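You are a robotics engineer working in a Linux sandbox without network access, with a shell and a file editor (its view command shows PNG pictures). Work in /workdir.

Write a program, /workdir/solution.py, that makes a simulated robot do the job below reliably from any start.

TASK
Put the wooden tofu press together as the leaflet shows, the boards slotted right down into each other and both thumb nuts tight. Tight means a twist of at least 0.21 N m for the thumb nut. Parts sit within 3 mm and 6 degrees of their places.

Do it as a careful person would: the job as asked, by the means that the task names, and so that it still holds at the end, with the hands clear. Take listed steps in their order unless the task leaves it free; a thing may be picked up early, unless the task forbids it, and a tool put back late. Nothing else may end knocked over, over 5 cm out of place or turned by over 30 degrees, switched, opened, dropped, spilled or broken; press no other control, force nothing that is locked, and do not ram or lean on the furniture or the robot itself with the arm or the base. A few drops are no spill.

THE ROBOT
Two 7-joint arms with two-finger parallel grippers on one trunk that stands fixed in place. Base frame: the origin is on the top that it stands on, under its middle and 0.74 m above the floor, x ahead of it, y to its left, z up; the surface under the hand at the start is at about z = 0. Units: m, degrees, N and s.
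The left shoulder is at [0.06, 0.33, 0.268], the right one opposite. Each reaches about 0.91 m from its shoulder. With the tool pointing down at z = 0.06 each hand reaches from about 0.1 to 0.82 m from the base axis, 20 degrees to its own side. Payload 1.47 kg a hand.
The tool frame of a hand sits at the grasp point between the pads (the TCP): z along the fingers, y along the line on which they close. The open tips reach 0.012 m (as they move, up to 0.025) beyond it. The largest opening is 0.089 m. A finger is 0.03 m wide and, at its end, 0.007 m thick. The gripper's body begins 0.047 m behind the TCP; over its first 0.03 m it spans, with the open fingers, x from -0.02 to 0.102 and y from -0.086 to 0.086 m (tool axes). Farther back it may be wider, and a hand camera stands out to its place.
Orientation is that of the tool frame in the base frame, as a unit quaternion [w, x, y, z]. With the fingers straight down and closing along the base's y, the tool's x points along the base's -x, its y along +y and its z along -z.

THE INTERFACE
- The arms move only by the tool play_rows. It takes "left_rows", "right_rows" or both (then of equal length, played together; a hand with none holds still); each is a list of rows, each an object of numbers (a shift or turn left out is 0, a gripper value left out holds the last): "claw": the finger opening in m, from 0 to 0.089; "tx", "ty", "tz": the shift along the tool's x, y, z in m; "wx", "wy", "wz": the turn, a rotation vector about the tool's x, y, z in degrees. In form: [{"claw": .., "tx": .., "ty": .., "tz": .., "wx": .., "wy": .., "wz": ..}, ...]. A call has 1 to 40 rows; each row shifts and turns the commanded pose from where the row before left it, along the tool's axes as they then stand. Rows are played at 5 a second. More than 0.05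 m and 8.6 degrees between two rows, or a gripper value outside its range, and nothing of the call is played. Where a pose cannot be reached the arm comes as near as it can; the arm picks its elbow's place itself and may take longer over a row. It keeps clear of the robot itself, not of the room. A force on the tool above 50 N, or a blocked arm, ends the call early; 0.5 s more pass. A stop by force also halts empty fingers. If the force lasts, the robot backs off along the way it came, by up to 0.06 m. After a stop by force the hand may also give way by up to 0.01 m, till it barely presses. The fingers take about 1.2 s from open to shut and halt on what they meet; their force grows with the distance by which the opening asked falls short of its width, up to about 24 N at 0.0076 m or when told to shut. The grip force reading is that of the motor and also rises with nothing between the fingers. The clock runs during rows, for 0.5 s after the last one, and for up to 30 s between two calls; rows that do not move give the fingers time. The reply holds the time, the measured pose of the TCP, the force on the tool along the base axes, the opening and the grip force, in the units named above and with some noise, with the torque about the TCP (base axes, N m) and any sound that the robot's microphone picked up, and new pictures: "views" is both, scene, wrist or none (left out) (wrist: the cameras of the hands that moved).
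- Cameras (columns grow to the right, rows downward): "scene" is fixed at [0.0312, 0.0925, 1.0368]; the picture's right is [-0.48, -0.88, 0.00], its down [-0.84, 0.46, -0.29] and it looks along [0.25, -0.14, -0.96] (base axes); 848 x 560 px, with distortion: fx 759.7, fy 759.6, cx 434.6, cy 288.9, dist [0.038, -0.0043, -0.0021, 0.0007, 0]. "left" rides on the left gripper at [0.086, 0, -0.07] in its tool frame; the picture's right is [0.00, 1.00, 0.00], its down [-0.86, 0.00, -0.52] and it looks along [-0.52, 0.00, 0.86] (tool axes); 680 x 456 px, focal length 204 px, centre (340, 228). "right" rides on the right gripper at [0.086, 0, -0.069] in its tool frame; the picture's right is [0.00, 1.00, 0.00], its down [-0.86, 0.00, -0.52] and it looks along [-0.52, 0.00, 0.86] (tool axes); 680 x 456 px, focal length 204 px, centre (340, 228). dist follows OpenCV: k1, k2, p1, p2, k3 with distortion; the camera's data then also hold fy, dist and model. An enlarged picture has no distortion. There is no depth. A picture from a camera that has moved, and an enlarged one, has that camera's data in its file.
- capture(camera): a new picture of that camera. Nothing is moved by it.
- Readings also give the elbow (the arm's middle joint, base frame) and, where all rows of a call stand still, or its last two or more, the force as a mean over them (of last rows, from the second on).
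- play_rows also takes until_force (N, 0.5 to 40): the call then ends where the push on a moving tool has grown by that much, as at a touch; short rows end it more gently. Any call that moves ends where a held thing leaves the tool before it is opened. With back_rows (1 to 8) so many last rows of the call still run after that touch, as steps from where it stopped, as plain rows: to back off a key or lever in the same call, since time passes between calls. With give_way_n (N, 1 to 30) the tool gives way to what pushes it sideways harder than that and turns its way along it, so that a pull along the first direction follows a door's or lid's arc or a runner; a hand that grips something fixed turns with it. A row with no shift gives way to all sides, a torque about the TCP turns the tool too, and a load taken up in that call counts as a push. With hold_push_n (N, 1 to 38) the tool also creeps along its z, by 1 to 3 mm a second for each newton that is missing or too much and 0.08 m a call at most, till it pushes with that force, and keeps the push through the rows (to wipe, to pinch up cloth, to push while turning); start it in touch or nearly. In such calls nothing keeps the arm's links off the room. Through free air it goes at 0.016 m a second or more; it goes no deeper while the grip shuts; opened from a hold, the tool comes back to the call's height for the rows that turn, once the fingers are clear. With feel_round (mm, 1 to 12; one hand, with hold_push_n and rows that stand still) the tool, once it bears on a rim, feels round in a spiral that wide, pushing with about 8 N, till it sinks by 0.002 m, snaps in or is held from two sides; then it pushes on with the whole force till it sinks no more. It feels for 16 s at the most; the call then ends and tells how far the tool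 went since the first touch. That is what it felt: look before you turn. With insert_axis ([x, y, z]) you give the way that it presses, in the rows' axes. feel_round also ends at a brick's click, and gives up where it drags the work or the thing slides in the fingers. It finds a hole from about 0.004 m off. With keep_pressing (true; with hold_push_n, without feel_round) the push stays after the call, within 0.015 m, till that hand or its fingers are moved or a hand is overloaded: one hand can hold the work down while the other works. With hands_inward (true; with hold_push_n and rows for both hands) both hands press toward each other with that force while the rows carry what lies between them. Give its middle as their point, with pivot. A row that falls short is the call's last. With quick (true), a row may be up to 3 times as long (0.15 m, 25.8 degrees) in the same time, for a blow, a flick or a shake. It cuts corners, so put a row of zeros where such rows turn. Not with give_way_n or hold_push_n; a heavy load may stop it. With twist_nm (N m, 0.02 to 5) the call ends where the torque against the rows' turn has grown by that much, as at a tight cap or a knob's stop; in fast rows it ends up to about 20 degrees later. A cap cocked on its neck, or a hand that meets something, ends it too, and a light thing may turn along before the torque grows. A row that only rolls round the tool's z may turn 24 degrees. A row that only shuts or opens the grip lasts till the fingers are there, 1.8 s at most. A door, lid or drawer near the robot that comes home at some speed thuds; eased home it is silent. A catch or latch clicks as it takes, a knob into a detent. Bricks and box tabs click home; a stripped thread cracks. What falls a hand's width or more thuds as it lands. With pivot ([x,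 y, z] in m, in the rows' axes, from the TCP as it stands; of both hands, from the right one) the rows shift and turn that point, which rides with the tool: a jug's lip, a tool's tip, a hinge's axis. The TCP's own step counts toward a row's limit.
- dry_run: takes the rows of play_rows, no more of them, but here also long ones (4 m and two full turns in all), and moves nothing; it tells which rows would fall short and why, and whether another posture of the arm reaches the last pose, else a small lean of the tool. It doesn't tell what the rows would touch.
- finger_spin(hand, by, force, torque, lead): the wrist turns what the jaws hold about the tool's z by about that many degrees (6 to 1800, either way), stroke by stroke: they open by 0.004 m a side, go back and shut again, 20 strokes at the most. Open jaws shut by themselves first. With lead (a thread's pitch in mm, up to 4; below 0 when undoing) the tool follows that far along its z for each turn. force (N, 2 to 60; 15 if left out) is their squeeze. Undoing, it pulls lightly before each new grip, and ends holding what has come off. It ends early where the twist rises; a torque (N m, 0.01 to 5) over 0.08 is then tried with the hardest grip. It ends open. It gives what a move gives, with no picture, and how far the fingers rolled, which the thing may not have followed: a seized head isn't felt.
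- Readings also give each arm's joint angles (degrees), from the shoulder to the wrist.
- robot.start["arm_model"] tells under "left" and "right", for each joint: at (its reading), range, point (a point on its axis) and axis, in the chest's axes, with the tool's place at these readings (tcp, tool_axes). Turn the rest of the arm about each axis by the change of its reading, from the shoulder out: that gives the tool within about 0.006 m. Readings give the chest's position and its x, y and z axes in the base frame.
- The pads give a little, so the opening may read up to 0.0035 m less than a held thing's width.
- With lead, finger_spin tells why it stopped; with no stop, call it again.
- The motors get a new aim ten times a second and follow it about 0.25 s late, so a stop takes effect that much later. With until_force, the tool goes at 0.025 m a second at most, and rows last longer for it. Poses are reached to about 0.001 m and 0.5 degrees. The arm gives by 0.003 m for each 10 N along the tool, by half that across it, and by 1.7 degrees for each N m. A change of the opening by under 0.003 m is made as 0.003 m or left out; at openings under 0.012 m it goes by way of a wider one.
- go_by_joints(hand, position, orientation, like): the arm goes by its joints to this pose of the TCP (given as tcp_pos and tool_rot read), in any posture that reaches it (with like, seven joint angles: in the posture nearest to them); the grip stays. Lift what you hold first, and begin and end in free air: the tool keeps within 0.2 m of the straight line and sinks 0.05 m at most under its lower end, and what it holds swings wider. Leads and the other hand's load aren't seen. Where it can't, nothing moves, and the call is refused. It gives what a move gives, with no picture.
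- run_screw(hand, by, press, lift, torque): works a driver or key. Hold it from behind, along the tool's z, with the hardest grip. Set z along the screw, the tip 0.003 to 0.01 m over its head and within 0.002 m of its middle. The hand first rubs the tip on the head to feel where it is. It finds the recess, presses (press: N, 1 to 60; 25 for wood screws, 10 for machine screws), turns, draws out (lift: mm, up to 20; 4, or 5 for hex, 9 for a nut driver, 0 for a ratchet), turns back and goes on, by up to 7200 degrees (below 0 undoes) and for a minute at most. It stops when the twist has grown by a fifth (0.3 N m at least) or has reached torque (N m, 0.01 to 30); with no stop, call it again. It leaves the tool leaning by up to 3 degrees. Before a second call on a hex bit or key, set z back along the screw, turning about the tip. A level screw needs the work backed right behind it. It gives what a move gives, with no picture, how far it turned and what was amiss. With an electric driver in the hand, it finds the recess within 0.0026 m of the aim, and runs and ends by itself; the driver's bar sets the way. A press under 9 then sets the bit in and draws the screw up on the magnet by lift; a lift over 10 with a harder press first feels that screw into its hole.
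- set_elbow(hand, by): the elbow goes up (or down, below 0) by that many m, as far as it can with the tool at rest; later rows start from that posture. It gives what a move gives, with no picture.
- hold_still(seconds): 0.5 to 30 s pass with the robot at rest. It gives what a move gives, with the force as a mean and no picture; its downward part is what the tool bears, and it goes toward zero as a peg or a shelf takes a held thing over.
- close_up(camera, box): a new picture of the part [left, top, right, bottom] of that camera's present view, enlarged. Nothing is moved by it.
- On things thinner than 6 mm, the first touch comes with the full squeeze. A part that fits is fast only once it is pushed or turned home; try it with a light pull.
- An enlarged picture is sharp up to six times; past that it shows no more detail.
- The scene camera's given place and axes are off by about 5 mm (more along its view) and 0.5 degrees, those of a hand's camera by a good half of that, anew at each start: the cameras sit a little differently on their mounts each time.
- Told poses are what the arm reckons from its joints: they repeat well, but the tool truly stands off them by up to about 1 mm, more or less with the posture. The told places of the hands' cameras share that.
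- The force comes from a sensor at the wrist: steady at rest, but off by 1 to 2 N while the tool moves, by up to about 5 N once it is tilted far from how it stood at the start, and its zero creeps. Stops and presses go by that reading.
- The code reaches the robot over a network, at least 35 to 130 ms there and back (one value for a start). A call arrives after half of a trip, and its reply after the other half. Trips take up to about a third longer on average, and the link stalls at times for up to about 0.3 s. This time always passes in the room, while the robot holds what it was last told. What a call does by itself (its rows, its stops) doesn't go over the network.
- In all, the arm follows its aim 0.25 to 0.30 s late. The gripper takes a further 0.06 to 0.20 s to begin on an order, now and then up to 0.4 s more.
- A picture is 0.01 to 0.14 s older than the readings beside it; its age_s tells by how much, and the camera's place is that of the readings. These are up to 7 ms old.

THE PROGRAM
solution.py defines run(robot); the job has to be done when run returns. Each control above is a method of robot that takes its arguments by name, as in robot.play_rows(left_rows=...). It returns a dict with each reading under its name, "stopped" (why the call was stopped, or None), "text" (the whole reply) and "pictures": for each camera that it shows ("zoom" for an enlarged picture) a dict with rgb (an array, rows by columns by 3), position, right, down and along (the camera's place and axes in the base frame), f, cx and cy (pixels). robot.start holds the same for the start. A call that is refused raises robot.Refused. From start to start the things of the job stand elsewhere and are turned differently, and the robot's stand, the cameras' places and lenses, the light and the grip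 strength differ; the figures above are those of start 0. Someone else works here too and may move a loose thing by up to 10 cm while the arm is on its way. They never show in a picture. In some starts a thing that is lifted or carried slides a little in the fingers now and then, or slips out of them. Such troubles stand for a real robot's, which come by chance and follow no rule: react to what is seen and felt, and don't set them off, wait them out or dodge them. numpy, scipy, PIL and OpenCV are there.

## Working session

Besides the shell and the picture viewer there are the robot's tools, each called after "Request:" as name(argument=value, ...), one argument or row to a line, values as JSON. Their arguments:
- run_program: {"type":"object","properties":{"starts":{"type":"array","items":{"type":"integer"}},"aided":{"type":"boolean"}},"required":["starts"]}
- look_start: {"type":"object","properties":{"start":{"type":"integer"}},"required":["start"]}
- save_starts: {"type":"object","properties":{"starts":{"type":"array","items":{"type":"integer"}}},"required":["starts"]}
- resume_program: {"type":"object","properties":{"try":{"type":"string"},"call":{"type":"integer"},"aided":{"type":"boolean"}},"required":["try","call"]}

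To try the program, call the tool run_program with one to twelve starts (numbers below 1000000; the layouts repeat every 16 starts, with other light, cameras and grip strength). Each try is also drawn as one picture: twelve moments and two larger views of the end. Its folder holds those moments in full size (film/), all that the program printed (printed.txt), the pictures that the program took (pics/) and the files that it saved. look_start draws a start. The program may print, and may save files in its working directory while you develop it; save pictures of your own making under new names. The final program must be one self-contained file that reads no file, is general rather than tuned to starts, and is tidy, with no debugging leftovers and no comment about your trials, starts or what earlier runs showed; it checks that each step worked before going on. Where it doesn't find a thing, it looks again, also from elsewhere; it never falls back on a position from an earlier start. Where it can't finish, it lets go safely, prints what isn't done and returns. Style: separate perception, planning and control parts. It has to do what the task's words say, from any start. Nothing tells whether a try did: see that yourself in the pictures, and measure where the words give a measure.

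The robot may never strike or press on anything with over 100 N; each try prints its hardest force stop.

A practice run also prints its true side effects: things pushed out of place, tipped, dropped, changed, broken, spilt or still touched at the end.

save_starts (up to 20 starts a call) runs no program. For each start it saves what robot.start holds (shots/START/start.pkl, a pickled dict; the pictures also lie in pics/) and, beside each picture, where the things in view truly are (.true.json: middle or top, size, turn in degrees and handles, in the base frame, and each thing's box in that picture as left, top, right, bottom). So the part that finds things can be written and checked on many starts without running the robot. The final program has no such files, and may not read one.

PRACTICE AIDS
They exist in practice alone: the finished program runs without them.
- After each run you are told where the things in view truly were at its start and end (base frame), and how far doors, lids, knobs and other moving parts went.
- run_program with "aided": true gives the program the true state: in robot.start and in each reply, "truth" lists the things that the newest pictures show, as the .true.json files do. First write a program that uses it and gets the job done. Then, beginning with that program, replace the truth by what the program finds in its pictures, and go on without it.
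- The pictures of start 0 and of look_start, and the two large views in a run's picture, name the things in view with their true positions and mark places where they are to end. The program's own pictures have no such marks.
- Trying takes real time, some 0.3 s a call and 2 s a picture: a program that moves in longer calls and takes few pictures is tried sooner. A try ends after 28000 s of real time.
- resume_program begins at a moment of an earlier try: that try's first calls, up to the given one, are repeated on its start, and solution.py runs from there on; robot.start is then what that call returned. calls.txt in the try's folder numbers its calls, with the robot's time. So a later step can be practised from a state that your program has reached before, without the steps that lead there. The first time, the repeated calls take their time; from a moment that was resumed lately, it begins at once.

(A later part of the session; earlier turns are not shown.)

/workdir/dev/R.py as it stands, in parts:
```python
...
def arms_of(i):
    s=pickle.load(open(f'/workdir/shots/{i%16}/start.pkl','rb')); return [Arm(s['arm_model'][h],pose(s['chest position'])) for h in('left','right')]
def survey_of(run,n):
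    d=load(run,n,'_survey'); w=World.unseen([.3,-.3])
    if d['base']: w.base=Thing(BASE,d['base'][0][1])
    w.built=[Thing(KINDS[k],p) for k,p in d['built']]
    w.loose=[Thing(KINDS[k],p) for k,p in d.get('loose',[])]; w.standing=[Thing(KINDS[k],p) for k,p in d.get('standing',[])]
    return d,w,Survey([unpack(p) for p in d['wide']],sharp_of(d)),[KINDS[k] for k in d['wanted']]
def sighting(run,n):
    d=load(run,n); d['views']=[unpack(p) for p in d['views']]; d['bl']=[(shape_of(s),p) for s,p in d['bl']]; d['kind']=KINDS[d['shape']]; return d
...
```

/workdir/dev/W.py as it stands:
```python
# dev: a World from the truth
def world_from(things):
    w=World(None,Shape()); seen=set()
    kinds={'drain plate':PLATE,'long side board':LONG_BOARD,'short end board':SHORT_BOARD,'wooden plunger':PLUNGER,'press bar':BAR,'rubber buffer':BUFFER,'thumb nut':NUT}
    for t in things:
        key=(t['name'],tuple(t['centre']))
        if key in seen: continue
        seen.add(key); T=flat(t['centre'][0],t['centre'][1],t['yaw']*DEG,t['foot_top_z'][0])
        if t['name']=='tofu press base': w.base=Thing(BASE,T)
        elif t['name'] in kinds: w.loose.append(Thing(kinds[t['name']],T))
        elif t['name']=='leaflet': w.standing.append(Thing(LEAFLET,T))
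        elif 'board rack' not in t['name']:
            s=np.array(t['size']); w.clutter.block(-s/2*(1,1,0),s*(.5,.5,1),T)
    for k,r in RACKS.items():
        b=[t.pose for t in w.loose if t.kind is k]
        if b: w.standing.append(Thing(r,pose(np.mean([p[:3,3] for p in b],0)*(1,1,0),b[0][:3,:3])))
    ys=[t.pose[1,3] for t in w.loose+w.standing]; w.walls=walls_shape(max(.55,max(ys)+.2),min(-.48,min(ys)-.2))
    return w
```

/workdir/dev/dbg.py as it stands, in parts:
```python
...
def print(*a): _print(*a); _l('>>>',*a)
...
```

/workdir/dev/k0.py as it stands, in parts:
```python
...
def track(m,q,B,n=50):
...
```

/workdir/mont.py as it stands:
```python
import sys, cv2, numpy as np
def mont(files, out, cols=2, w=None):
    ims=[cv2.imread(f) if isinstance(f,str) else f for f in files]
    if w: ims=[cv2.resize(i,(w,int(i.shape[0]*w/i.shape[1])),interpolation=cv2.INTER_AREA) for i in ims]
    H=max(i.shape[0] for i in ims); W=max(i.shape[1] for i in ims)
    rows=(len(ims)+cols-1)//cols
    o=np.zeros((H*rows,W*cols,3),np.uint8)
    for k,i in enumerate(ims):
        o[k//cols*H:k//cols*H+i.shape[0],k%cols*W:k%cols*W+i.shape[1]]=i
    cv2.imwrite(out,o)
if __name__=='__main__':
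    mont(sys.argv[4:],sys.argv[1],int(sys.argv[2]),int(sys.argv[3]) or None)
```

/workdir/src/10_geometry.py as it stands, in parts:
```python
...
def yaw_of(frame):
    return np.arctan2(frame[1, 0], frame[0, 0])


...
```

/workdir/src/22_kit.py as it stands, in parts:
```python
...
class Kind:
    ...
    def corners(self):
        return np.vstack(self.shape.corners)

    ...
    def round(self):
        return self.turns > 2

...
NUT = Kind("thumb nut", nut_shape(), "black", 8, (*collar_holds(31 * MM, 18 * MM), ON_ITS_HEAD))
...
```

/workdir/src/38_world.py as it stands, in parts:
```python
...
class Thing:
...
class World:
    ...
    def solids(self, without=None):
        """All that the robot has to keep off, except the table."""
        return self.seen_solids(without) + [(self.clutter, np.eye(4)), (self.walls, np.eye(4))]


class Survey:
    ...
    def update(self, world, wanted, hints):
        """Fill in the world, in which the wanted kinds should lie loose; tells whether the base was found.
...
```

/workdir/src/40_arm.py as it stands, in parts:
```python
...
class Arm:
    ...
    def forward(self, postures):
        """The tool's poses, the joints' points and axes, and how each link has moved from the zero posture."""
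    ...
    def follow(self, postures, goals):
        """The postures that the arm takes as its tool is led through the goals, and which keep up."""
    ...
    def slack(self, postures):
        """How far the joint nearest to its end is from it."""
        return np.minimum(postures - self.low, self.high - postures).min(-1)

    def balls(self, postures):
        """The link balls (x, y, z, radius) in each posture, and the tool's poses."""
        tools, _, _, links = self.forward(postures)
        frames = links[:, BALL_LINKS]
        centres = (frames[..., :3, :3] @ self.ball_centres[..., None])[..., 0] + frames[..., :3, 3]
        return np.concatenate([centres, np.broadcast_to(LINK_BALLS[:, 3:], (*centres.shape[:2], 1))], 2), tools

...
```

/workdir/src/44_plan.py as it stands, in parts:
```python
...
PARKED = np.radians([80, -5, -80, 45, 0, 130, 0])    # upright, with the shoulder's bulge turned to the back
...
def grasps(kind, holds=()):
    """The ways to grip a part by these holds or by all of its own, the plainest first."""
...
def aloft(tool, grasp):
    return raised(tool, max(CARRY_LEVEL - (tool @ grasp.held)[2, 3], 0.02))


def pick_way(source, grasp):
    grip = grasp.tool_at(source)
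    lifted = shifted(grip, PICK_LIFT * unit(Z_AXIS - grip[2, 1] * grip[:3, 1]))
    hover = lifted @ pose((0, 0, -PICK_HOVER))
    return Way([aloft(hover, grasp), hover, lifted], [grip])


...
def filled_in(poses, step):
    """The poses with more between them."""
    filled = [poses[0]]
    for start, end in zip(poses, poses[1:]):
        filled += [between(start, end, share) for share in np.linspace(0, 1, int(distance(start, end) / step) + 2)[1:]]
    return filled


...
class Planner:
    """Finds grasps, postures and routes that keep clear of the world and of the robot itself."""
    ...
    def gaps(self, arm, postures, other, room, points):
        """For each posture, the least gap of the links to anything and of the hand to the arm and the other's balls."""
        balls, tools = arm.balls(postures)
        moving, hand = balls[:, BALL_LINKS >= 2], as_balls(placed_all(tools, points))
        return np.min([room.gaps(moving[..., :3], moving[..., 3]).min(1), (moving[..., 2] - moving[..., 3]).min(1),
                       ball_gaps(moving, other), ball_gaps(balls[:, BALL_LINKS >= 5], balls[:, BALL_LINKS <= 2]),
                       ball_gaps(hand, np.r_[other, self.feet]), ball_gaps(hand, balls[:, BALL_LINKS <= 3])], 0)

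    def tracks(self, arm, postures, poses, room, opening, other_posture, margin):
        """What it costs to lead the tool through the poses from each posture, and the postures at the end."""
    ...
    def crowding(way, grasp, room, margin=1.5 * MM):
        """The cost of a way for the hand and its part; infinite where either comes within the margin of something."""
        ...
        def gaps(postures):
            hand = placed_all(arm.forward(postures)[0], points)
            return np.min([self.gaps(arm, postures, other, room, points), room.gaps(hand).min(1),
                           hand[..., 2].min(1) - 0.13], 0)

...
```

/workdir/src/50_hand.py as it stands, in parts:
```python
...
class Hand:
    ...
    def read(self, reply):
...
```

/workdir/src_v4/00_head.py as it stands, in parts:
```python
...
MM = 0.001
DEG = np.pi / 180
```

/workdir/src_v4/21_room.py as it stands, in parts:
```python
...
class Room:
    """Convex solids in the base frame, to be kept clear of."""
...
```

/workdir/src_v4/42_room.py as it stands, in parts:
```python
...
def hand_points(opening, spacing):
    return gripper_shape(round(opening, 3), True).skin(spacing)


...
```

```bash
cd /workdir; grep -vE "SURVEY|see#" runs/043_start11/log.txt | cut -c1-260 | head -120
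```

```text
   1    0.0 cal left 0.98 [-0.97 -0.4  -0.05 -0.05  0.06  0.23]
   3    1.7 cal right 1.00 [-0.26 -0.19  3.6   0.14 -0.24 -0.06]
  24   13.7    TRUE [([227.0, 228.0, 6.0], 0, -144.0)]
  38   13.7    TRUE [([18.0, -160.0, 9.0], 0, 33.0), ([173.0, -265.0, 9.0], 0, 114.0)]
  38   13.7 == TAKE thumb nut left cost 0.7 [  16.1 -156.3    0. ] tilt 0 grasp [0. 0.]
  50   79.0   gripped 31.9 27.6 [0.16 0.   0.25 0.   0.08 0.  ]
  53   83.2 #### READY 1 thumb nut
  58   97.6 DROPPED at [329.7  104.47  64.27]
  58   97.6 >>> Setback: the thumb nut is not between the fingers.
  75  104.7    TRUE [([422.0, 139.0, 9.0], 180, 70.0), ([173.0, -265.0, 9.0], 0, 114.0)]
  75  104.7 == TAKE thumb nut right cost 0.5 [421.51 143.43  -0.01] tilt 0 grasp [  1.65 -10.  ]
  81  151.0 >>> Setback: there is no room to grip the thumb nut that way.
  83  164.8 == TAKE thumb nut left cost 5.2 [421.46 138.4   17.98] tilt 180 grasp [ 9.69 -0.  ]
  93  182.6   gripped 31.9 27.7 [-0.57  0.   -0.57  0.    0.08 -0.  ]
  96  186.8 == SET DOWN thumb nut [306.14  94.12  14.45] tilt 90
 102  207.8   stop left row 13:  F [-0.2  0.3  0.8] op 31.9 z 27.5
 108  221.6 == TAKE thumb nut right cost 2.2 [306.14  94.12  14.45] tilt 90 grasp [ 13.71 -50.  ]
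 113  232.5   SHORT right [-12.97   0.14  15.72  -0.04   0.22  -0.2 ] [ 89.  33. -10.  96. -28.  77. 136.] ['right hand out of reach, approached as far as the arm can: row 6 (row 6: the arm would meet the other arm; short by 0.017 m and 0.0 degrees)', "right j
 113  232.5 >>> Setback: the right hand was stopped on its way.
 133  243.9    TRUE [([303.0, 101.0, 16.0], 90, -134.0), ([173.0, -265.0, 9.0], 0, 114.0)]
 134  276.3 == TAKE thumb nut right cost 2.5 [309.98  98.76  17.17] tilt 89 grasp [-13.71  50.  ]
 140  286.8   SHORT right [ 0.13 -5.08 65.11 -0.02 -0.97 -0.4 ] [ 89.  35. -10.  95. -27.  76. -44.] ['right hand out of reach, approached as far as the arm can: row 1 (row 1: the arm would meet the other arm; short by 0.004 m and 1.0 degrees)', "right joints 
 140  286.8 >>> Setback: the right hand was stopped on its way.
 157  293.9    TRUE [([303.0, 101.0, 16.0], 90, -134.0), ([173.0, -265.0, 9.0], 0, 114.0)]
 157  293.9 == TAKE thumb nut right cost 3.3 [309.47  99.11  17.39] tilt 89 grasp [ 13.71 -50.  ]
 162  336.1   SHORT right [-7.44  0.44 10.13  0.    0.2   0.4 ] [ 55.  38.  34.  94. -49.  88. 147.] ['right hand out of reach, approached as far as the arm can: row 6 (row 6: the arm would meet the other arm; short by 0.013 m and 0.0 degrees)', "right joints 
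 162  336.1 >>> Setback: the right hand was stopped on its way.
 182  347.1    TRUE [([303.0, 101.0, 16.0], 90, -134.0), ([173.0, -265.0, 9.0], 0, 114.0)]
 183  379.4 == TAKE thumb nut right cost 4.7 [308.53  97.19  15.76] tilt 90 grasp [-13.71  50.  ]
 187  388.3   SHORT right [12.91  0.51 15.31  0.05  0.02 -0.16] [ 45.  44.  49.  91. -57.  96. -28.] ['right hand out of reach, approached as far as the arm can: row 5 (row 5: the arm would meet the other arm; short by 0.003 m and 0.0 degrees)', "right joints 
 187  388.3 >>> Setback: the right hand was stopped on its way.
 207  400.5    TRUE [([303.0, 101.0, 16.0], 90, -134.0), ([173.0, -265.0, 9.0], 0, 114.0)]
 208  432.8 == TAKE thumb nut right cost 4.9 [309.08  99.43  17.19] tilt 88 grasp [-13.71  50.  ]
 220  454.1   gripped 30.7 27.8 [-0.22  0.    0.02  0.    0.07  0.  ]
 223  458.3 == SET DOWN thumb nut [ 375. -425.    0.] tilt 0
 229  476.0   stop right row 14:  F [-0.2 -0.2  0.2] op 30.7 z 34.5
 231  482.2 == TAKE thumb nut right cost 0.0 [ 375. -425.    0.] tilt 0 grasp [0. 0.]
 241  500.5   gripped 31.9 28.2 [ 0.3   0.   -0.    0.    0.32  0.  ]
 244  504.6 #### READY 2 thumb nut
 251  521.2 DROPPED at [ 348.59 -423.37   77.17]
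 251  521.2 >>> Setback: the thumb nut is not between the fingers.
 268  528.2    TRUE [([313.0, -431.0, 9.0], 180, -34.0), ([173.0, -265.0, 9.0], 0, 114.0)]
 268  528.2 == TAKE thumb nut right cost 5.4 [ 311.24 -428.31   14.57] tilt 179 grasp [ 9.69 -0.  ]
 270  562.6   swing failed right [ 70.   0. -76.  82.  -4. 112.  -9.] [[ -8.   3.   0. 121. -12.  94. -16.]]
 275  576.9 >>> Setback: there is no room to grip the thumb nut that way.
 275  576.9 == TAKE thumb nut right cost 3.5 [ 311.68 -430.53   18.4 ] tilt 180 grasp [ 9.69 -0.  ]
 285  610.8   gripped 31.9 28.2 [ 0.22 -0.    0.11 -0.    0.19  0.  ]
 288  615.0 == SET DOWN thumb nut [306.14  94.12  14.45] tilt 90
 294  639.4   stop right row 14:  F [-0.4 -0.3  0.5] op 31.9 z 27.5
 296  645.4 == TAKE thumb nut right cost 5.0 [306.14  94.12  14.45] tilt 90 grasp [ 13.71 -50.  ]
 304  665.4   SHORT right [-14.66   0.32  17.96   0.11  -0.13   0.08] [115.  41. -43.  96.  -8.  73. 123.] ['right hand out of reach, approached as far as the arm can: row 5 (row 5: the arm would meet the other arm; short by 0.005 m and 0.0 degrees)', "right j
 304  665.4 >>> Setback: the right hand was stopped on its way.
 323  675.8    TRUE [([304.0, 101.0, 16.0], 90, 45.0), ([173.0, -265.0, 9.0], 0, 114.0)]
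 324  708.2 == TAKE thumb nut right cost 4.9 [309.91  98.36  16.8 ] tilt 89 grasp [16.85 -0.  ]
 334  725.7   gripped 31.2 27.9 [ 0.09  0.   -0.21  0.   -0.    0.  ]
 337  729.9 == SET DOWN thumb nut [ 375. -425.    0.] tilt 0
 345  750.4   stop right row 14:  F [-0.6 -0.4  0.7] op 31.2 z 27.4
 347  756.8 == TAKE thumb nut right cost 0.0 [ 375. -425.    0.] tilt 0 grasp [0. 0.]
 360  780.4   gripped 31.9 28.1 [0.06 0.   0.26 0.   0.26 0.  ]
 363  784.6 #### READY 3 thumb nut
 369  800.6 DROPPED at [ 365.27 -473.76   87.58]
 369  800.6 >>> Setback: the thumb nut is not between the fingers.
 386  807.4    TRUE [([556.0, -609.0, 16.0], 90, 174.0), ([173.0, -265.0, 9.0], 0, 114.0)]
 386  807.4 == TAKE thumb nut right cost 1.9 [ 171.43 -260.82    0.02] tilt 0 grasp [-5.38 30.  ]
 397  859.0   gripped 30.7 28.0 [-0.07  0.   -0.82  0.    0.02  0.  ]
 400  863.4 == SET DOWN thumb nut [ 375. -425.    0.] tilt 0
 404  877.3   stop right row 14:  F [0.  0.1 0.5] op 30.7 z 32.0
 406  883.4 == TAKE thumb nut right cost 0.0 [ 375. -425.    0.] tilt 0 grasp [0. 0.]
 415  899.4   gripped 30.7 28.2 [-0.23  0.   -0.01  0.   -0.07  0.  ]
 418  903.4 #### READY 4 thumb nut
 421  910.6   HEARD thud
 422  912.8 DROPPED at [ 380.33 -417.54  120.31]
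 422  912.8 >>> Setback: the thumb nut is not between the fingers.
 441  922.9    TRUE [([556.0, -609.0, 16.0], 90, 174.0), ([262.0, -348.0, 9.0], 180, -64.0)]
 442  955.4 == TAKE thumb nut right cost 1.4 [ 262.1  -345.35    0.01] tilt 0 grasp [-1.65 10.  ]
 449  973.6 >>> Setback: there is no room to grip the thumb nut that way.
 449  973.6 >>> Setback: the thumb nut is out of reach.
 466 1008.8    TRUE [([556.0, -609.0, 16.0], 90, 174.0), ([262.0, -348.0, 9.0], 180, -64.0)]
 466 1008.8 == TAKE thumb nut right cost 1.6 [ 261.92 -344.48    0.01] tilt 0 grasp [ -1.59 -20.  ]
 472 1054.8 >>> Setback: there is no room to grip the thumb nut that way.
 472 1054.8 >>> Setback: the thumb nut is out of reach.
 490 1091.3    TRUE [([556.0, -609.0, 16.0], 90, 174.0), ([262.0, -348.0, 9.0], 180, -64.0)]
 491 1123.7 == TAKE thumb nut right cost 2.3 [ 261.55 -344.83   17.99] tilt 177 grasp [ 1.65 -0.  ]
 497 1137.7 >>> Setback: there is no room to grip the thumb nut that way.
 497 1137.7 >>> Setback: the thumb nut is out of reach.
 515 1174.1    TRUE [([556.0, -609.0, 16.0], 90, 174.0), ([262.0, -348.0, 9.0], 180, -64.0)]
 516 1207.2 == TAKE thumb nut right cost 2.4 [ 259.68 -346.68   16.61] tilt 175 grasp [ 3.41 -0.  ]
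 522 1221.4 >>> Setback: there is no room to grip the thumb nut that way.
 522 1221.4 >>> Setback: the thumb nut is out of reach.
 538 1255.1    TRUE [([556.0, -609.0, 16.0], 90, 174.0), ([262.0, -348.0, 9.0], 180, -64.0)]
 538 1255.1 == TAKE thumb nut right cost 1.7 [ 262.3  -345.15    0.02] tilt 0 grasp [  1.65 -10.  ]
 544 1301.0 >>> Setback: there is no room to grip the thumb nut that way.
 546 1305.0 peak MB 573
 546 1305.0 real 2616 s
```

```bash
cd /workdir; cat dev/R.py dev/S.py dev/plan_test.py dev/build.py; sed -n '68p' runs/043_start3/log.txt; grep SURVEY runs/043_start3/log.txt | tail -7 | cut -c1-600
```

```text
exec(open('/workdir/dev/S.py').read())
KINDS={'tofu press base':BASE,'drain plate':PLATE,'long side board':LONG_BOARD,'short end board':SHORT_BOARD,'wooden plunger':PLUNGER,'press bar':BAR,'rubber buffer':BUFFER,'thumb nut':NUT,'leaflet':LEAFLET,'lr':RACKS[LONG_BOARD],'sr':RACKS[SHORT_BOARD]}
def unpack(p):
    v=View(dict(p,rgb=cv2.imdecode(p['png'],1)),p['frame']); v.covered=cv2.imdecode(p['covered'],0); return v
def shape_of(n): return MAST if n=='mast' else KINDS[n].shape if isinstance(n,str) else gripper_shape(n or 0.0)
def load(run,n,tag=''): return pickle.load(open(f'/workdir/runs/{run}/d/{n:03d}{tag}.pkl','rb'))
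def arms_of(i):
    s=pickle.load(open(f'/workdir/shots/{i%16}/start.pkl','rb')); return [Arm(s['arm_model'][h],pose(s['chest position'])) for h in('left','right')]
def survey_of(run,n):
    d=load(run,n,'_survey'); w=World.unseen([.3,-.3])
    if d['base']: w.base=Thing(BASE,d['base'][0][1])
    w.built=[Thing(KINDS[k],p) for k,p in d['built']]
    w.loose=[Thing(KINDS[k],p) for k,p in d.get('loose',[])]; w.standing=[Thing(KINDS[k],p) for k,p in d.get('standing',[])]
    return d,w,Survey([unpack(p) for p in d['wide']],sharp_of(d)),[KINDS[k] for k in d['wanted']]
def sighting(run,n):
    d=load(run,n); d['views']=[unpack(p) for p in d['views']]; d['bl']=[(shape_of(s),p) for s,p in d['bl']]; d['kind']=KINDS[d['shape']]; return d
def err(d,place,name=None):
    name=name or d['shape']; c=apply(place,(0,0,np.ptp(KINDS[name].corners[:,2])/2))
    return min([(c-t['centre'])@place[:3,:3]/MM for t in d['truth'] if t['name']==name],key=np.linalg.norm).round(1)
def sharp_of(d):
    if len(d['sharp'])==2: return [unpack(p) for p in d['sharp']]
    out=[]
    for ps in (d['sharp'][:4],d['sharp'][4:]):
        ps=[dict(p,rgb=cv2.imdecode(p['png'],1),covered=cv2.imdecode(p['covered'],0)) for p in ps]
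        v=View(stitch(ps),ps[0]['frame']); v.covered=stitch(ps,'covered')['covered']; out.append(v)
    return out
exec(open('/workdir/dev/L.py').read()); exec(open('/workdir/dev/W.py').read())
def survey_data(i):
    return pickle.load(open(glob.glob(f'/workdir/runs/02[12]_start{32+i}/survey.pkl')[0],'rb'))
def tiles(d,h): return [View(p,f) for p,f in d[h]['pics'][1:]]
def full_truth(i):
    T=truth(i); d=survey_data(i)
    for t in d['truth']:
        if not any(t['name']==u['name'] and np.linalg.norm(np.subtract(t['centre'],u['centre']))<.004 for u in T): T.append(t)
    extra={5:('rubber buffer',[.087,.208,.008],27),9:('thumb nut',[.116,-.436,.009],103),14:('thumb nut',[.095,-.249,.009],70)}
    if i in extra:
        n,c,y=extra[i]
        if not any(np.linalg.norm(np.subtract(c,u['centre']))<.004 for u in T): T.append(dict(name=n,centre=c,yaw=y,foot_top_z=[0,0]))
    return T
def scan(i):
    d=survey_data(i); s=d['start']; chest=pose(s['chest position'])
    arms={h:Arm(s['arm_model'][h],chest) for h in('left','right')}
    balls=np.vstack([arms[h].balls(d[h]['posture'][None])[0][0][BALL_LINKS<=4] for h in arms])
    wide=[];til=[]
    for h in arms:
        vs=[v.without([(gripper_shape(round(d[h]['opening'],3)),d[h]['tool']),(MAST,np.eye(4))],balls) for v in (View(*d[h]['pics'][0]),View(stitch([p for p,f in d[h]['pics'][1:]]),d[h]['pics'][1][1]))]
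        wide.append(vs[0]); til.append(vs[1])
    return wide,til
def stitch(ps,key='rgb'):
    return dict(ps[0],**{key:np.hstack([np.vstack([p[key] for p in ps[:2]]),np.vstack([p[key] for p in ps[2:]])])})
exec(open('dev/S.py').read())
for i in map(int,sys.argv[1:]):
    s=pickle.load(open(f'shots/{i}/start.pkl','rb')); w=world_from(full_truth(i)); chest=pose(s['chest position']); T0=time.time()
    if i!=11:
        wide,til=scan(i); w2=World(w.walls,Shape()); Survey(wide,til).update(w2,[st.kind for st in STEPS],[]); w=w2
    arms=[Arm(s['arm_model'][h],chest) for h in('left','right')]; P=Planner(arms,w); out=[]; C=Chooser(P)
    for _ in range(20):
        if not w.steps_left: break
        st=w.steps_left[0]; t0=time.time(); o=''; tg=w.seat_of(st)
        tr=C.making_way() or C.for_step(st)
        if not tr:
            out.append('%s NONE %.0fs'%(st.kind.name[:5],time.time()-t0)); w.loose.remove(w.loose_ones(st.kind)[0]); w.built.append(Thing(st.kind,st.seat)); continue
        if tr.shift is not None:
            out.append('SLIDE %s %s c%.1f'%(st.kind.name[:5],tr.shift.round(3),tr.cost)); tr.thing.pose=shifted(tr.thing.pose,tr.shift); continue
        w.loose.remove(tr.thing); g=tr.grasp; k=g.kind
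        pts=np.r_[hand_points(g.width,.018),apply(g.held,k.shape.skin(.012))]
        r1=P.route(tr.arm,PARKED,tr.pick.posture,PARKED,hand_points(g.opening,.018)); pl=k is st.kind and P.placing(tr.arm,g,st,tg)
        if not pl:
            pl=next(filter(None,(P.placing(tr.arm,g,Step(k,None),p) for p in C.stopovers(k))),None); o='ASIDE %s->%s '%(tr.thing.pose[:2,3].round(2),pl and pl.part[:2,3].round(2))
        r2=P.route(tr.arm,tr.pick.posture,pl.posture,PARKED,pts)
        if o or not r1 or not r2 or tr.cost>3 or time.time()-t0>15: out.append(o+'%s %s c%.1f/%.1f r%s%s %.0fs'%(k.name[:5],'L' if tr.arm.side>0 else 'R',tr.cost,g.cost,len(r1) if r1 else 'X',len(r2) if r2 else 'X',time.time()-t0))
        if o: w.loose.append(Thing(k,pl.part))
        else: w.built.append(Thing(st.kind,st.seat))
    print(i,' | '.join(out),'total %.0fs'%(time.time()-T0),flush=True)
import glob,sys
# usage: build.py [dev files appended...]
src='\n\n\n'.join(open(f).read().strip('\n') for f in sorted(glob.glob('/workdir/src/*.py')))+'\n'
for f in sys.argv[1:]: src+='\n\n'+open(f).read()
open('/workdir/solution.py','w').write(src); compile(src,'solution.py','exec'); print(len(src.splitlines()),'lines')
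 204  426.9   stop right row 14:  F [-0.5  0.3  0.4] op 30.8 z 26.1
 111  174.3 SURVEY#12 True [('base', 274.0, 29.0, 100), ('long bo', 368.0, -185.0, 11), ('long bo', 360.0, -144.0, 11), ('short b', 320.0, -318.0, 4), ('short b', 317.0, -276.0, 4), ('plunger', 349.0, 270.0, 160), ('press b', 409.0, 69.0, 94), ('drain p', 70.0, 206.0, 105), ('buffer', 75.0, 16.0, 0), ('buffer', 148.0, 50.0, 0), ('thumb n', 170.0, -232.0, -12), ('thumb n', 170.0, -232.0, -13, 'z1 t2', 'ERR [0.7 1.2 0.9]'), ('leaflet', 593.0, 34.0, -87), ('long ra', 364.0, -164.0, 11), ('short r', 318.0, -297.0, 4)]
 152  249.2 SURVEY#18 True [('base', 274.0, 28.0, 100), ('long bo', 369.0, -186.0, 11), ('long bo', 361.0, -145.0, 11), ('short b', 321.0, -319.0, 4), ('short b', 318.0, -277.0, 4), ('plunger', 349.0, 270.0, 160), ('press b', 410.0, 68.0, 94), ('drain p', 71.0, 206.0, 105), ('buffer', 75.0, 15.0, 0), ('buffer', 149.0, 50.0, 0), ('thumb n', 117.0, -213.0, 44, 'z19 t177', 'ERR [ 0.5  1.4 -1.3] tilt 177/180'), ('leaflet', 594.0, 34.0, -87), ('long ra', 365.0, -165.0, 11), ('short r', 319.0, -298.0, 4)]
 302  607.2 SURVEY#46 True [('base', 274.0, 29.0, 100), ('long bo', 368.0, -185.0, 11), ('long bo', 360.0, -143.0, 11), ('short b', 319.0, -318.0, 4), ('short b', 317.0, -276.0, 4), ('plunger', 349.0, 271.0, 160), ('press b', 409.0, 69.0, 94), ('drain p', 70.0, 207.0, 105), ('buffer', 74.0, 16.0, 0), ('buffer', 148.0, 51.0, 0), ('thumb n', 149.0, 33.0, 20, 'z4 t34', 'ERR [ 0.7  0.2 -1.7] tilt 34/33'), ('thumb n', 425.0, -352.0, 60, 'z19 t179', 'ERR [ 0.8  0.5 -2. ] tilt 179/180'), ('leaflet', 593.0, 34.0, -87), ('long ra', 364.0, -164.0, 11), ('short r', 318.0, -297.0, 4)]
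 371  800.5 SURVEY#60 True [('base', 274.0, 28.0, 100), ('long bo', 369.0, -186.0, 11), ('long bo', 361.0, -144.0, 11), ('short b', 320.0, -319.0, 4), ('short b', 318.0, -277.0, 4), ('plunger', 349.0, 270.0, 160), ('press b', 409.0, 68.0, 94), ('drain p', 71.0, 206.0, 105), ('buffer', 75.0, 15.0, 0), ('buffer', 148.0, 50.0, 0), ('thumb n', 150.0, 31.0, -22, 'z4 t32', 'ERR [ 1.4 -0.1 -1. ] tilt 32/33'), ('thumb n', 150.0, 32.0, 36, 'z4 t33', 'ERR [ 0.8 -0.9 -0.6] tilt 33/33'), ('leaflet', 593.0, 34.0, -87), ('long ra', 365.0, -165.0, 11), ('short r', 319.0, -298.0, 4)]
 397  859.8 SURVEY#62 True [('base', 274.0, 28.0, 100), ('long bo', 368.0, -185.0, 11), ('long bo', 360.0, -144.0, 11), ('short b', 320.0, -318.0, 4), ('short b', 317.0, -276.0, 4), ('plunger', 349.0, 270.0, 160), ('press b', 410.0, 69.0, 94), ('drain p', 70.0, 206.0, 105), ('buffer', 76.0, 15.0, 0), ('buffer', 148.0, 50.0, 0), ('thumb n', 150.0, 32.0, -65, 'z4 t33', 'ERR [ 0.9  1.2 -1. ] tilt 33/33'), ('thumb n', 186.0, 70.0, -39, 'z18 t180', 'ERR [ 0.1 -0.3 -0.2] tilt 180/180'), ('leaflet', 593.0, 34.0, -87), ('long ra', 364.0, -165.0, 11), ('short r', 318.0, -297.0, 4)]
 448  971.0 SURVEY#71 True [('base', 274.0, 29.0, 100), ('long bo', 369.0, -185.0, 11), ('long bo', 361.0, -144.0, 11), ('short b', 321.0, -318.0, 4), ('short b', 318.0, -276.0, 4), ('plunger', 349.0, 271.0, 160), ('press b', 410.0, 69.0, 94), ('drain p', 71.0, 207.0, 105), ('buffer', 149.0, 50.0, 0), ('buffer', 76.0, 16.0, 0), ('thumb n', 185.0, 50.0, 157, 'z15 t90', 'ERR [0.5 1.  0.1] tilt 90/90'), ('thumb n', 186.0, 73.0, -36, 'z18 t178', 'ERR [ 0.2 -0.8 -0. ] tilt 178/180'), ('leaflet', 594.0, 35.0, -87), ('long ra', 365.0, -165.0, 11), ('short r', 319.0, -297.0, 4)]
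 473 1028.6 SURVEY#73 True [('base', 274.0, 28.0, 100), ('long bo', 368.0, -185.0, 11), ('long bo', 360.0, -144.0, 11), ('short b', 320.0, -318.0, 4), ('short b', 317.0, -276.0, 4), ('plunger', 349.0, 270.0, 160), ('press b', 410.0, 69.0, 94), ('drain p', 71.0, 206.0, 105), ('buffer', 149.0, 50.0, 0), ('buffer', 76.0, 15.0, 0), ('thumb n', 184.0, 50.0, -22, 'z15 t90', 'ERR [-0.9 -0.7 -0. ] tilt 90/90'), ('thumb n', 186.0, 73.0, 13, 'z17 t178', 'ERR [ 0.4 -0.1  0.1] tilt 178/180'), ('leaflet', 593.0, 34.0, -87), ('long ra', 364.0, -165.0, 11), ('short r', 319.0, -297.0, 4)]
```

```bash
cd /workdir; cat dev/L.py dev/W.py | head -60; cat > dev/t5.py <<'E'
exec(open('/workdir/dev/R.py').read())
run='043_start3'
d,w,S,wanted=survey_of(run,18); S.update(w,wanted,d['hints'])
print(w.walls.corners[1].max(0))
arms=arms_of(3); P=Planner(arms,w)
tr={int(l.split()[0]):l.split() for l in open(f'runs/{run}/track.txt')}
for n,c in((33,217),(35,225),(43,271)):
    s=sighting(run,n); q=np.array(tr[c][2:9],float); print(np.degrees(q).round(), arms[1].forward(q[None])[0][0].round(3))
    th=Thing(NUT,s['pose']); print('yaw',yaw_of(s['pose'])/DEG,yaw_of(s['guess'])/DEG, s['args'][0]); w.loose=[t for t in w.loose if t.kind is not NUT]+[th]
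    g=grasps(NUT)[0]; way=pick_way(th.pose,g); room=Room(w.solids(th))
    print(P.crowding(way,g,room,0.0), P.tracks(arms[1],q[None],way.aloft[1:]+way.tight,room,g.opening,PARKED,4.5*MM)[0])
E
OMP_NUM_THREADS=1 python3 dev/t5.py
```

```text
import glob,sys,pickle,json,os,time
sys.path.insert(0,'/workdir')
from mont import mont
for _f in sorted(glob.glob('/workdir/src/*.py')): exec(compile(open(_f).read(),_f,'exec'))
np.set_printoptions(precision=3,suppress=True,linewidth=200)
def draw(view,items,blockers=(),scale=1):
    im=cv2.resize(np.clip(view.rgb[...,::-1],0,255).astype(np.uint8),None,fx=scale,fy=scale,interpolation=cv2.INTER_CUBIC)
    for shape,place,*b in items:
        pts,pix,nrm=seen_edges(view,shape,place,b[0] if b else blockers)
        if not len(pts): continue
        way,c=nearest_edges(view,pix,nrm,1.5)
        for p,w,k in zip(pix,way,c):
            col=(0,255,0) if abs(w)<1.3 and k>EDGE_CONTRAST else (0,0,255)
            cv2.circle(im,tuple(np.round(((p+.5)*scale-.5)*16).astype(int)),int(16*1.0),col,-1,cv2.LINE_AA,4)
    return im
def mmdeg(v): return np.r_[v[:3]/MM,v[3:]/DEG]
def truth(i):
    d={}
    for c in ['scene','left','right']:
        for t in json.load(open(f'/workdir/shots/{i%16}/pics/000_{c}.true.json'))['things']: d[(t['name'],tuple(t['centre']))]=t
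    return list(d.values())
def tpose(t): return flat(t['centre'][0],t['centre'][1],t['yaw']*DEG,t['foot_top_z'][0])
def shape_fit(make,p0,obs,sig,iters=6,width=(4,3,2,1.5,1.5,1.5)):
    """dev: fit shape parameters together with a free pose per (view,pose)."""
    p=np.array(p0,float); poses=[o[1].copy() for o in obs]; n=len(p)
    for w in width:
        sh=make(p); H=np.eye(n)/(3*MM)**2; g=-(p-p0)/(3*MM)**2; keep=[]
        shs=[make(p+1e-6*e) for e in np.eye(n)]
        for k,o in enumerate(obs):
            v=o[0]; T=poses[k]; bl=o[2] if len(o)>2 else ()
            pts,pix,nrm=seen_edges(v,sh,T,bl)
            if len(pts)<10: keep.append(None); continue
            eye=apply(inverse(T),v.eye); allp=apply(T,sh.edges_from(eye)[0])
            from scipy.spatial import cKDTree
            idx=cKDTree(allp).query(pts)[1]
            Js=[]
            for s2 in shs:
                q=s2.edges_from(eye)[0]
                q=apply(T,q); q=q[idx] if len(q)==len(allp) else q[cKDTree(q).query(pts)[1]]
                Js.append(np.clip(((v.project(q)-pix)*nrm).sum(1)/1e-6,-3e4,3e4))
            Js=np.array(Js).T; Jp=edge_slopes(v,pts,nrm,T)
            way,c=nearest_edges(v,pix,nrm,w); W=np.clip(c/EDGE_CONTRAST-.5,0,2)/2/(1+(way/(.6*w))**2)**2
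            d0=offset(o[1],T); Pm=np.diag(1/np.array(sig)**2)
            A=Jp.T@(W[:,None]*Jp)+Pm; B=Jp.T@(W[:,None]*Js); b=Jp.T@(W*way)-Pm@d0; Ai=np.linalg.inv(A)
            H+=Js.T@(W[:,None]*Js)-B.T@Ai@B; g+=Js.T@(W*way)-B.T@Ai@b; keep.append((Ai,B,b))
        dp=np.linalg.solve(H,g); p+=dp
        for k,kk in enumerate(keep):
            if kk: d=kk[0]@(kk[2]-kk[1]@dp); poses[k]=poses[k]@pose(d[:3],d[3:])
    return p,np.sqrt(np.diag(np.linalg.inv(H))),poses

def oldview(p,C=np.eye(4)): return View(p,told_frame(p)@C)
# dev: a World from the truth
def world_from(things):
    w=World(None,Shape()); seen=set()
    kinds={'drain plate':PLATE,'long side board':LONG_BOARD,'short end board':SHORT_BOARD,'wooden plunger':PLUNGER,'press bar':BAR,'rubber buffer':BUFFER,'thumb nut':NUT}
    for t in things:
        key=(t['name'],tuple(t['centre']))
        if key in seen: continue
        seen.add(key); T=flat(t['centre'][0],t['centre'][1],t['yaw']*DEG,t['foot_top_z'][0])
        if t['name']=='tofu press base': w.base=Thing(BASE,T)
[ 1.5   -0.519  2.   ]Traceback (most recent call last):
  File "/workdir/dev/t5.py", line 8, in <module>
    s=sighting(run,n); q=np.array(tr[c][2:9],float); print(np.degrees(q).round(), arms[1].forward(q[None])[0][0].round(3))
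                                  ~~^^^
KeyError: 217
```

```bash
cd /workdir; sed -i 's/tr\[c\]\[2:9\]/tr[max(k for k in tr if k<=c)][2:9]/' dev/t5.py; OMP_NUM_THREADS=1 python3 dev/t5.py
```

```text
[ 1.5   -0.519  2.   ]
[-85.  -0.  68. 158.   1.  23. -45.] [[ 0.887  0.463 -0.007  0.376]
 [ 0.463 -0.887  0.003 -0.424]
 [-0.005 -0.006 -1.     0.027]
 [ 0.     0.     0.     1.   ]]
yaw -151.79163903959 -151.79163903959 [0.002 0.002 0.001 0.029 0.029 0.017]
0.0 [inf]
[-98.  -1.  82. 158.   3.  22. -92.] [[ 0.285  0.958  0.     0.375]
 [ 0.958 -0.285  0.005 -0.423]
 [ 0.005 -0.001 -1.     0.026]
 [ 0.     0.     0.     1.   ]]
yaw -105.88189209216922 -91.83351417435017 [0.002, 0.002, 0.001, 0, 0, 0.12217304763960307]
0.0 [inf]
[ -21.   -0.    4.  158.   -0.   23. -135.] [[-0.485  0.875 -0.     0.376]
 [ 0.875  0.485 -0.001 -0.424]
 [-0.001 -0.001 -1.     0.028]
 [ 0.     0.     0.     1.   ]]
yaw -62.42861071331251 -46.31685787132369 [0.002, 0.002, 0.001, 0, 0, 0.12217304763960307]
0.0 [0.536]
```

```bash
cd /workdir; cat >> dev/t5.py <<'E'
    arm=arms[1]; track,ku=arm.follow(q[None],filled_in(way.aloft[1:]+way.tight,.05)); print(ku,np.degrees(track[0]).round())
    other=arms[0].balls(PARKED[None])[0][0]; print(P.gaps(arm,track[0],other,room,hand_points(g.opening,.025)), np.degrees(arm.slack(track[0])))
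E
OMP_NUM_THREADS=1 python3 dev/t5.py; sed -n '200,218p' runs/043_start3/track.txt | awk '{printf "%s %s ",$1,$2; for(i=3;i<10;i++) printf "%.0f ",$i*57.3; print ""}'
```

```text
[ 1.5   -0.519  2.   ]
[-85.  -0.  68. 158.   1.  23. -45.] [[ 0.887  0.463 -0.007  0.376]
 [ 0.463 -0.887  0.003 -0.424]
 [-0.005 -0.006 -1.     0.027]
 [ 0.     0.     0.     1.   ]]
yaw -151.79163903959 -151.79163903959 [0.002 0.002 0.001 0.029 0.029 0.017]
0.0 [inf]
[False] [[ -72.  -26.   58.  154.   32.   45.  -69.]
 [ -77.  -19.   64.  156.   30.   37.  -67.]
 [ -87.  -11.   74.  157.   22.   28.  -61.]
 [-102.   -3.   87.  158.    9.   23.  -51.]]
[0.05  0.05  0.04  0.028] [27.161 25.472 24.045 23.245]
[-98.  -1.  82. 158.   3.  22. -92.] [[ 0.285  0.958  0.     0.375]
 [ 0.958 -0.285  0.005 -0.423]
 [ 0.005 -0.001 -1.     0.026]
 [ 0.     0.     0.     1.   ]]
yaw -105.88189209216922 -91.83351417435017 [0.002, 0.002, 0.001, 0, 0, 0.12217304763960307]
0.0 [inf]
[False] [[ -73.  -26.   59.  154.   32.   45. -115.]
 [ -77.  -20.   65.  155.   30.   37. -113.]
 [ -88.  -11.   75.  157.   23.   28. -107.]
 [-104.   -4.   89.  158.   10.   23.  -98.]]
[0.05  0.05  0.04  0.029] [27.3   25.617 24.192 23.396]
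[ -21.   -0.    4.  158.   -0.   23. -135.] [[-0.485  0.875 -0.     0.376]
 [ 0.875  0.485 -0.001 -0.424]
 [-0.001 -0.001 -1.     0.028]
 [ 0.     0.     0.     1.   ]]
yaw -62.42861071331251 -46.31685787132369 [0.002, 0.002, 0.001, 0, 0, 0.12217304763960307]
0.0 [0.536]
[ True] [[ -22.  -15.    5.  155.    2.   39. -136.]
 [ -22.   -9.    5.  157.    2.   33. -135.]
 [ -22.   -3.    6.  158.    1.   26. -135.]
 [ -22.   -0.    6.  158.    0.   22. -134.]]
[0.02  0.019 0.018 0.018] [25.723 24.234 23.405 23.248]
318 left 38 76 29 47 26 53 -96 
320 left 38 76 29 47 26 53 -96 
321 left 38 76 29 47 26 53 -96 
322 left 38 74 29 48 26 53 -95 
323 left 31 58 31 55 26 62 -89 
325 left 46 17 26 96 1 79 -42 
326 left 79 9 20 116 -35 83 -42 
328 left 79 25 18 120 -44 69 -28 
329 left 81 27 16 120 -45 67 -27 
330 left 81 27 16 120 -45 67 -27 
331 left 82 13 22 111 -35 87 -39 
332 left 82 12 22 110 -34 88 -40 
333 left 75 4 -23 77 -17 109 -20 
334 left 67 -4 -71 46 3 130 -2 
335 right 82 -3 -87 44 4 131 -2 
336 right 57 -6 -33 89 10 108 10 
337 right 39 -10 15 132 16 85 22 
338 right 39 -0 16 140 16 67 20 
340 right 41 4 18 147 18 57 20 
```

```bash
cd /workdir; grep -nE "SURVEY|see#" runs/043_start11/log.txt | tail -12 | cut -c1-520; ls runs/043_start11/d | tail -8
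```

```text
127: 418  903.4   see#58 held0.5 s0.95 w0.94 n185 [-0.1  -0.01  0.01 -0.05 -0.13 -0.  ] ERR [-0.3  0.5 -1.4]
128: 418  903.4   see#59 held6.0 s0.96 w0.95 n186 [-0.13 -0.01  0.02 -0.05 -0.16 -0.  ] ERR [-0.3  0.5 -1.4]
133: 441  922.9 SURVEY#60 True [('base', 261.0, -104.0, 92), ('long bo', 348.0, -257.0, 178), ('long bo', 347.0, -299.0, 178), ('short b', 220.0, -451.0, 18), ('short b', 207.0, -411.0, 18), ('plunger', 436.0, 206.0, 65), ('press b', 393.0, 15.0, 79), ('drain p', 226.0, 230.0, 36), ('buffer', 175.0, 55.0, 0), ('buffer', 86.0, -33.0, 0), ('thumb n', 262.0, -345.0, -17), ('thumb n', 227.0, -456.0, -75, 'z24 t74', 'ERR [ 11.1 -62.4 103.7] tilt 74/180'), ('leaflet', 605.0, -5.0, -89), ('long ra', 348.0, -278.0, 178), (
136: 448  968.2   see#61 loose s0.92 w0.90 n295 [ -0.3    2.71   0.29   0.     0.   -40.88] ERR [-0.8 -0.5 -0.2] tilt 180/180
139: 466 1008.8 SURVEY#62 True [('base', 261.0, -101.0, 91), ('long bo', 347.0, -297.0, -2), ('long bo', 348.0, -255.0, -2), ('short b', 219.0, -449.0, 17), ('short b', 207.0, -409.0, 17), ('plunger', 435.0, 207.0, 65), ('press b', 393.0, 17.0, 79), ('drain p', 226.0, 231.0, 36), ('buffer', 175.0, 57.0, 0), ('buffer', 86.0, -31.0, 0), ('thumb n', 262.0, -344.0, -17), ('leaflet', 605.0, -3.0, -89), ('long ra', 348.0, -276.0, -2), ('short r', 213.0, -429.0, 17)]
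142: 471 1049.5   see#63 loose s0.95 w0.95 n290 [-0.36  2.63 -0.14 -0.   -0.    3.08] ERR [-1.4 -0.7 -0.6] tilt 180/180
145: 490 1091.3 SURVEY#64 True [('base', 262.0, -103.0, 91), ('long bo', 348.0, -298.0, -2), ('long bo', 349.0, -256.0, -2), ('short b', 220.0, -450.0, 17), ('short b', 208.0, -410.0, 17), ('plunger', 436.0, 208.0, 65), ('press b', 393.0, 15.0, 79), ('drain p', 226.0, 232.0, 36), ('buffer', 87.0, -32.0, 0), ('buffer', 176.0, 55.0, 0), ('thumb n', 260.0, -345.0, -20, 'z16 t179', 'ERR [-2.7 -1.8  1.8] tilt 179/180'), ('thumb n', 262.0, -345.0, -21, 'z18 t177', 'ERR [-1.8 -2.3 -0.6] tilt 177/180'), ('leaflet', 605.0, 
148: 496 1132.4   see#65 loose s0.94 w0.93 n248 [-0.45  2.12  0.02 -0.   -0.    3.93] ERR [-2.  -0.3 -0.5] tilt 180/180
151: 515 1174.1 SURVEY#66 True [('base', 261.0, -104.0, 91), ('long bo', 348.0, -257.0, 178), ('long bo', 347.0, -299.0, 178), ('short b', 219.0, -451.0, 18), ('short b', 207.0, -411.0, 18), ('plunger', 436.0, 206.0, 65), ('press b', 393.0, 15.0, 79), ('drain p', 226.0, 230.0, 36), ('buffer', 175.0, 54.0, 0), ('buffer', 86.0, -34.0, 0), ('thumb n', 260.0, -347.0, 24, 'z15 t177', 'ERR [-1.7 -1.8  2.3] tilt 177/180'), ('thumb n', 260.0, -347.0, -43, 'z17 t175', 'ERR [-2.4 -0.   0.8] tilt 175/180'), ('leaflet', 605.0,
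154: 521 1216.2   see#67 loose s0.92 w0.89 n249 [ -0.06   0.86  -0.02  -0.     0.   -40.61] ERR [-1.4 -1.7 -0.5] tilt 180/180
157: 538 1255.1 SURVEY#68 True [('base', 261.0, -102.0, 92), ('long bo', 347.0, -298.0, -2), ('long bo', 349.0, -256.0, -2), ('short b', 220.0, -450.0, 17), ('short b', 207.0, -410.0, 17), ('plunger', 435.0, 206.0, 65), ('press b', 393.0, 16.0, 79), ('drain p', 226.0, 233.0, 36), ('buffer', 175.0, 56.0, 0), ('buffer', 86.0, -32.0, 0), ('thumb n', 262.0, -345.0, -17), ('leaflet', 606.0, -4.0, -89), ('long ra', 348.0, -277.0, -2), ('short r', 213.0, -430.0, 17)]
160: 543 1295.8   see#69 loose s0.90 w0.86 n245 [ -0.94   3.6   -0.04   0.     0.   -40.22] ERR [-1.5 -0.3 -0.5] tilt 180/180
066_survey.jpg
066_survey.pkl
067.pkl
067_loose.jpg
068_survey.jpg
068_survey.pkl
069.pkl
069_loose.jpg
```

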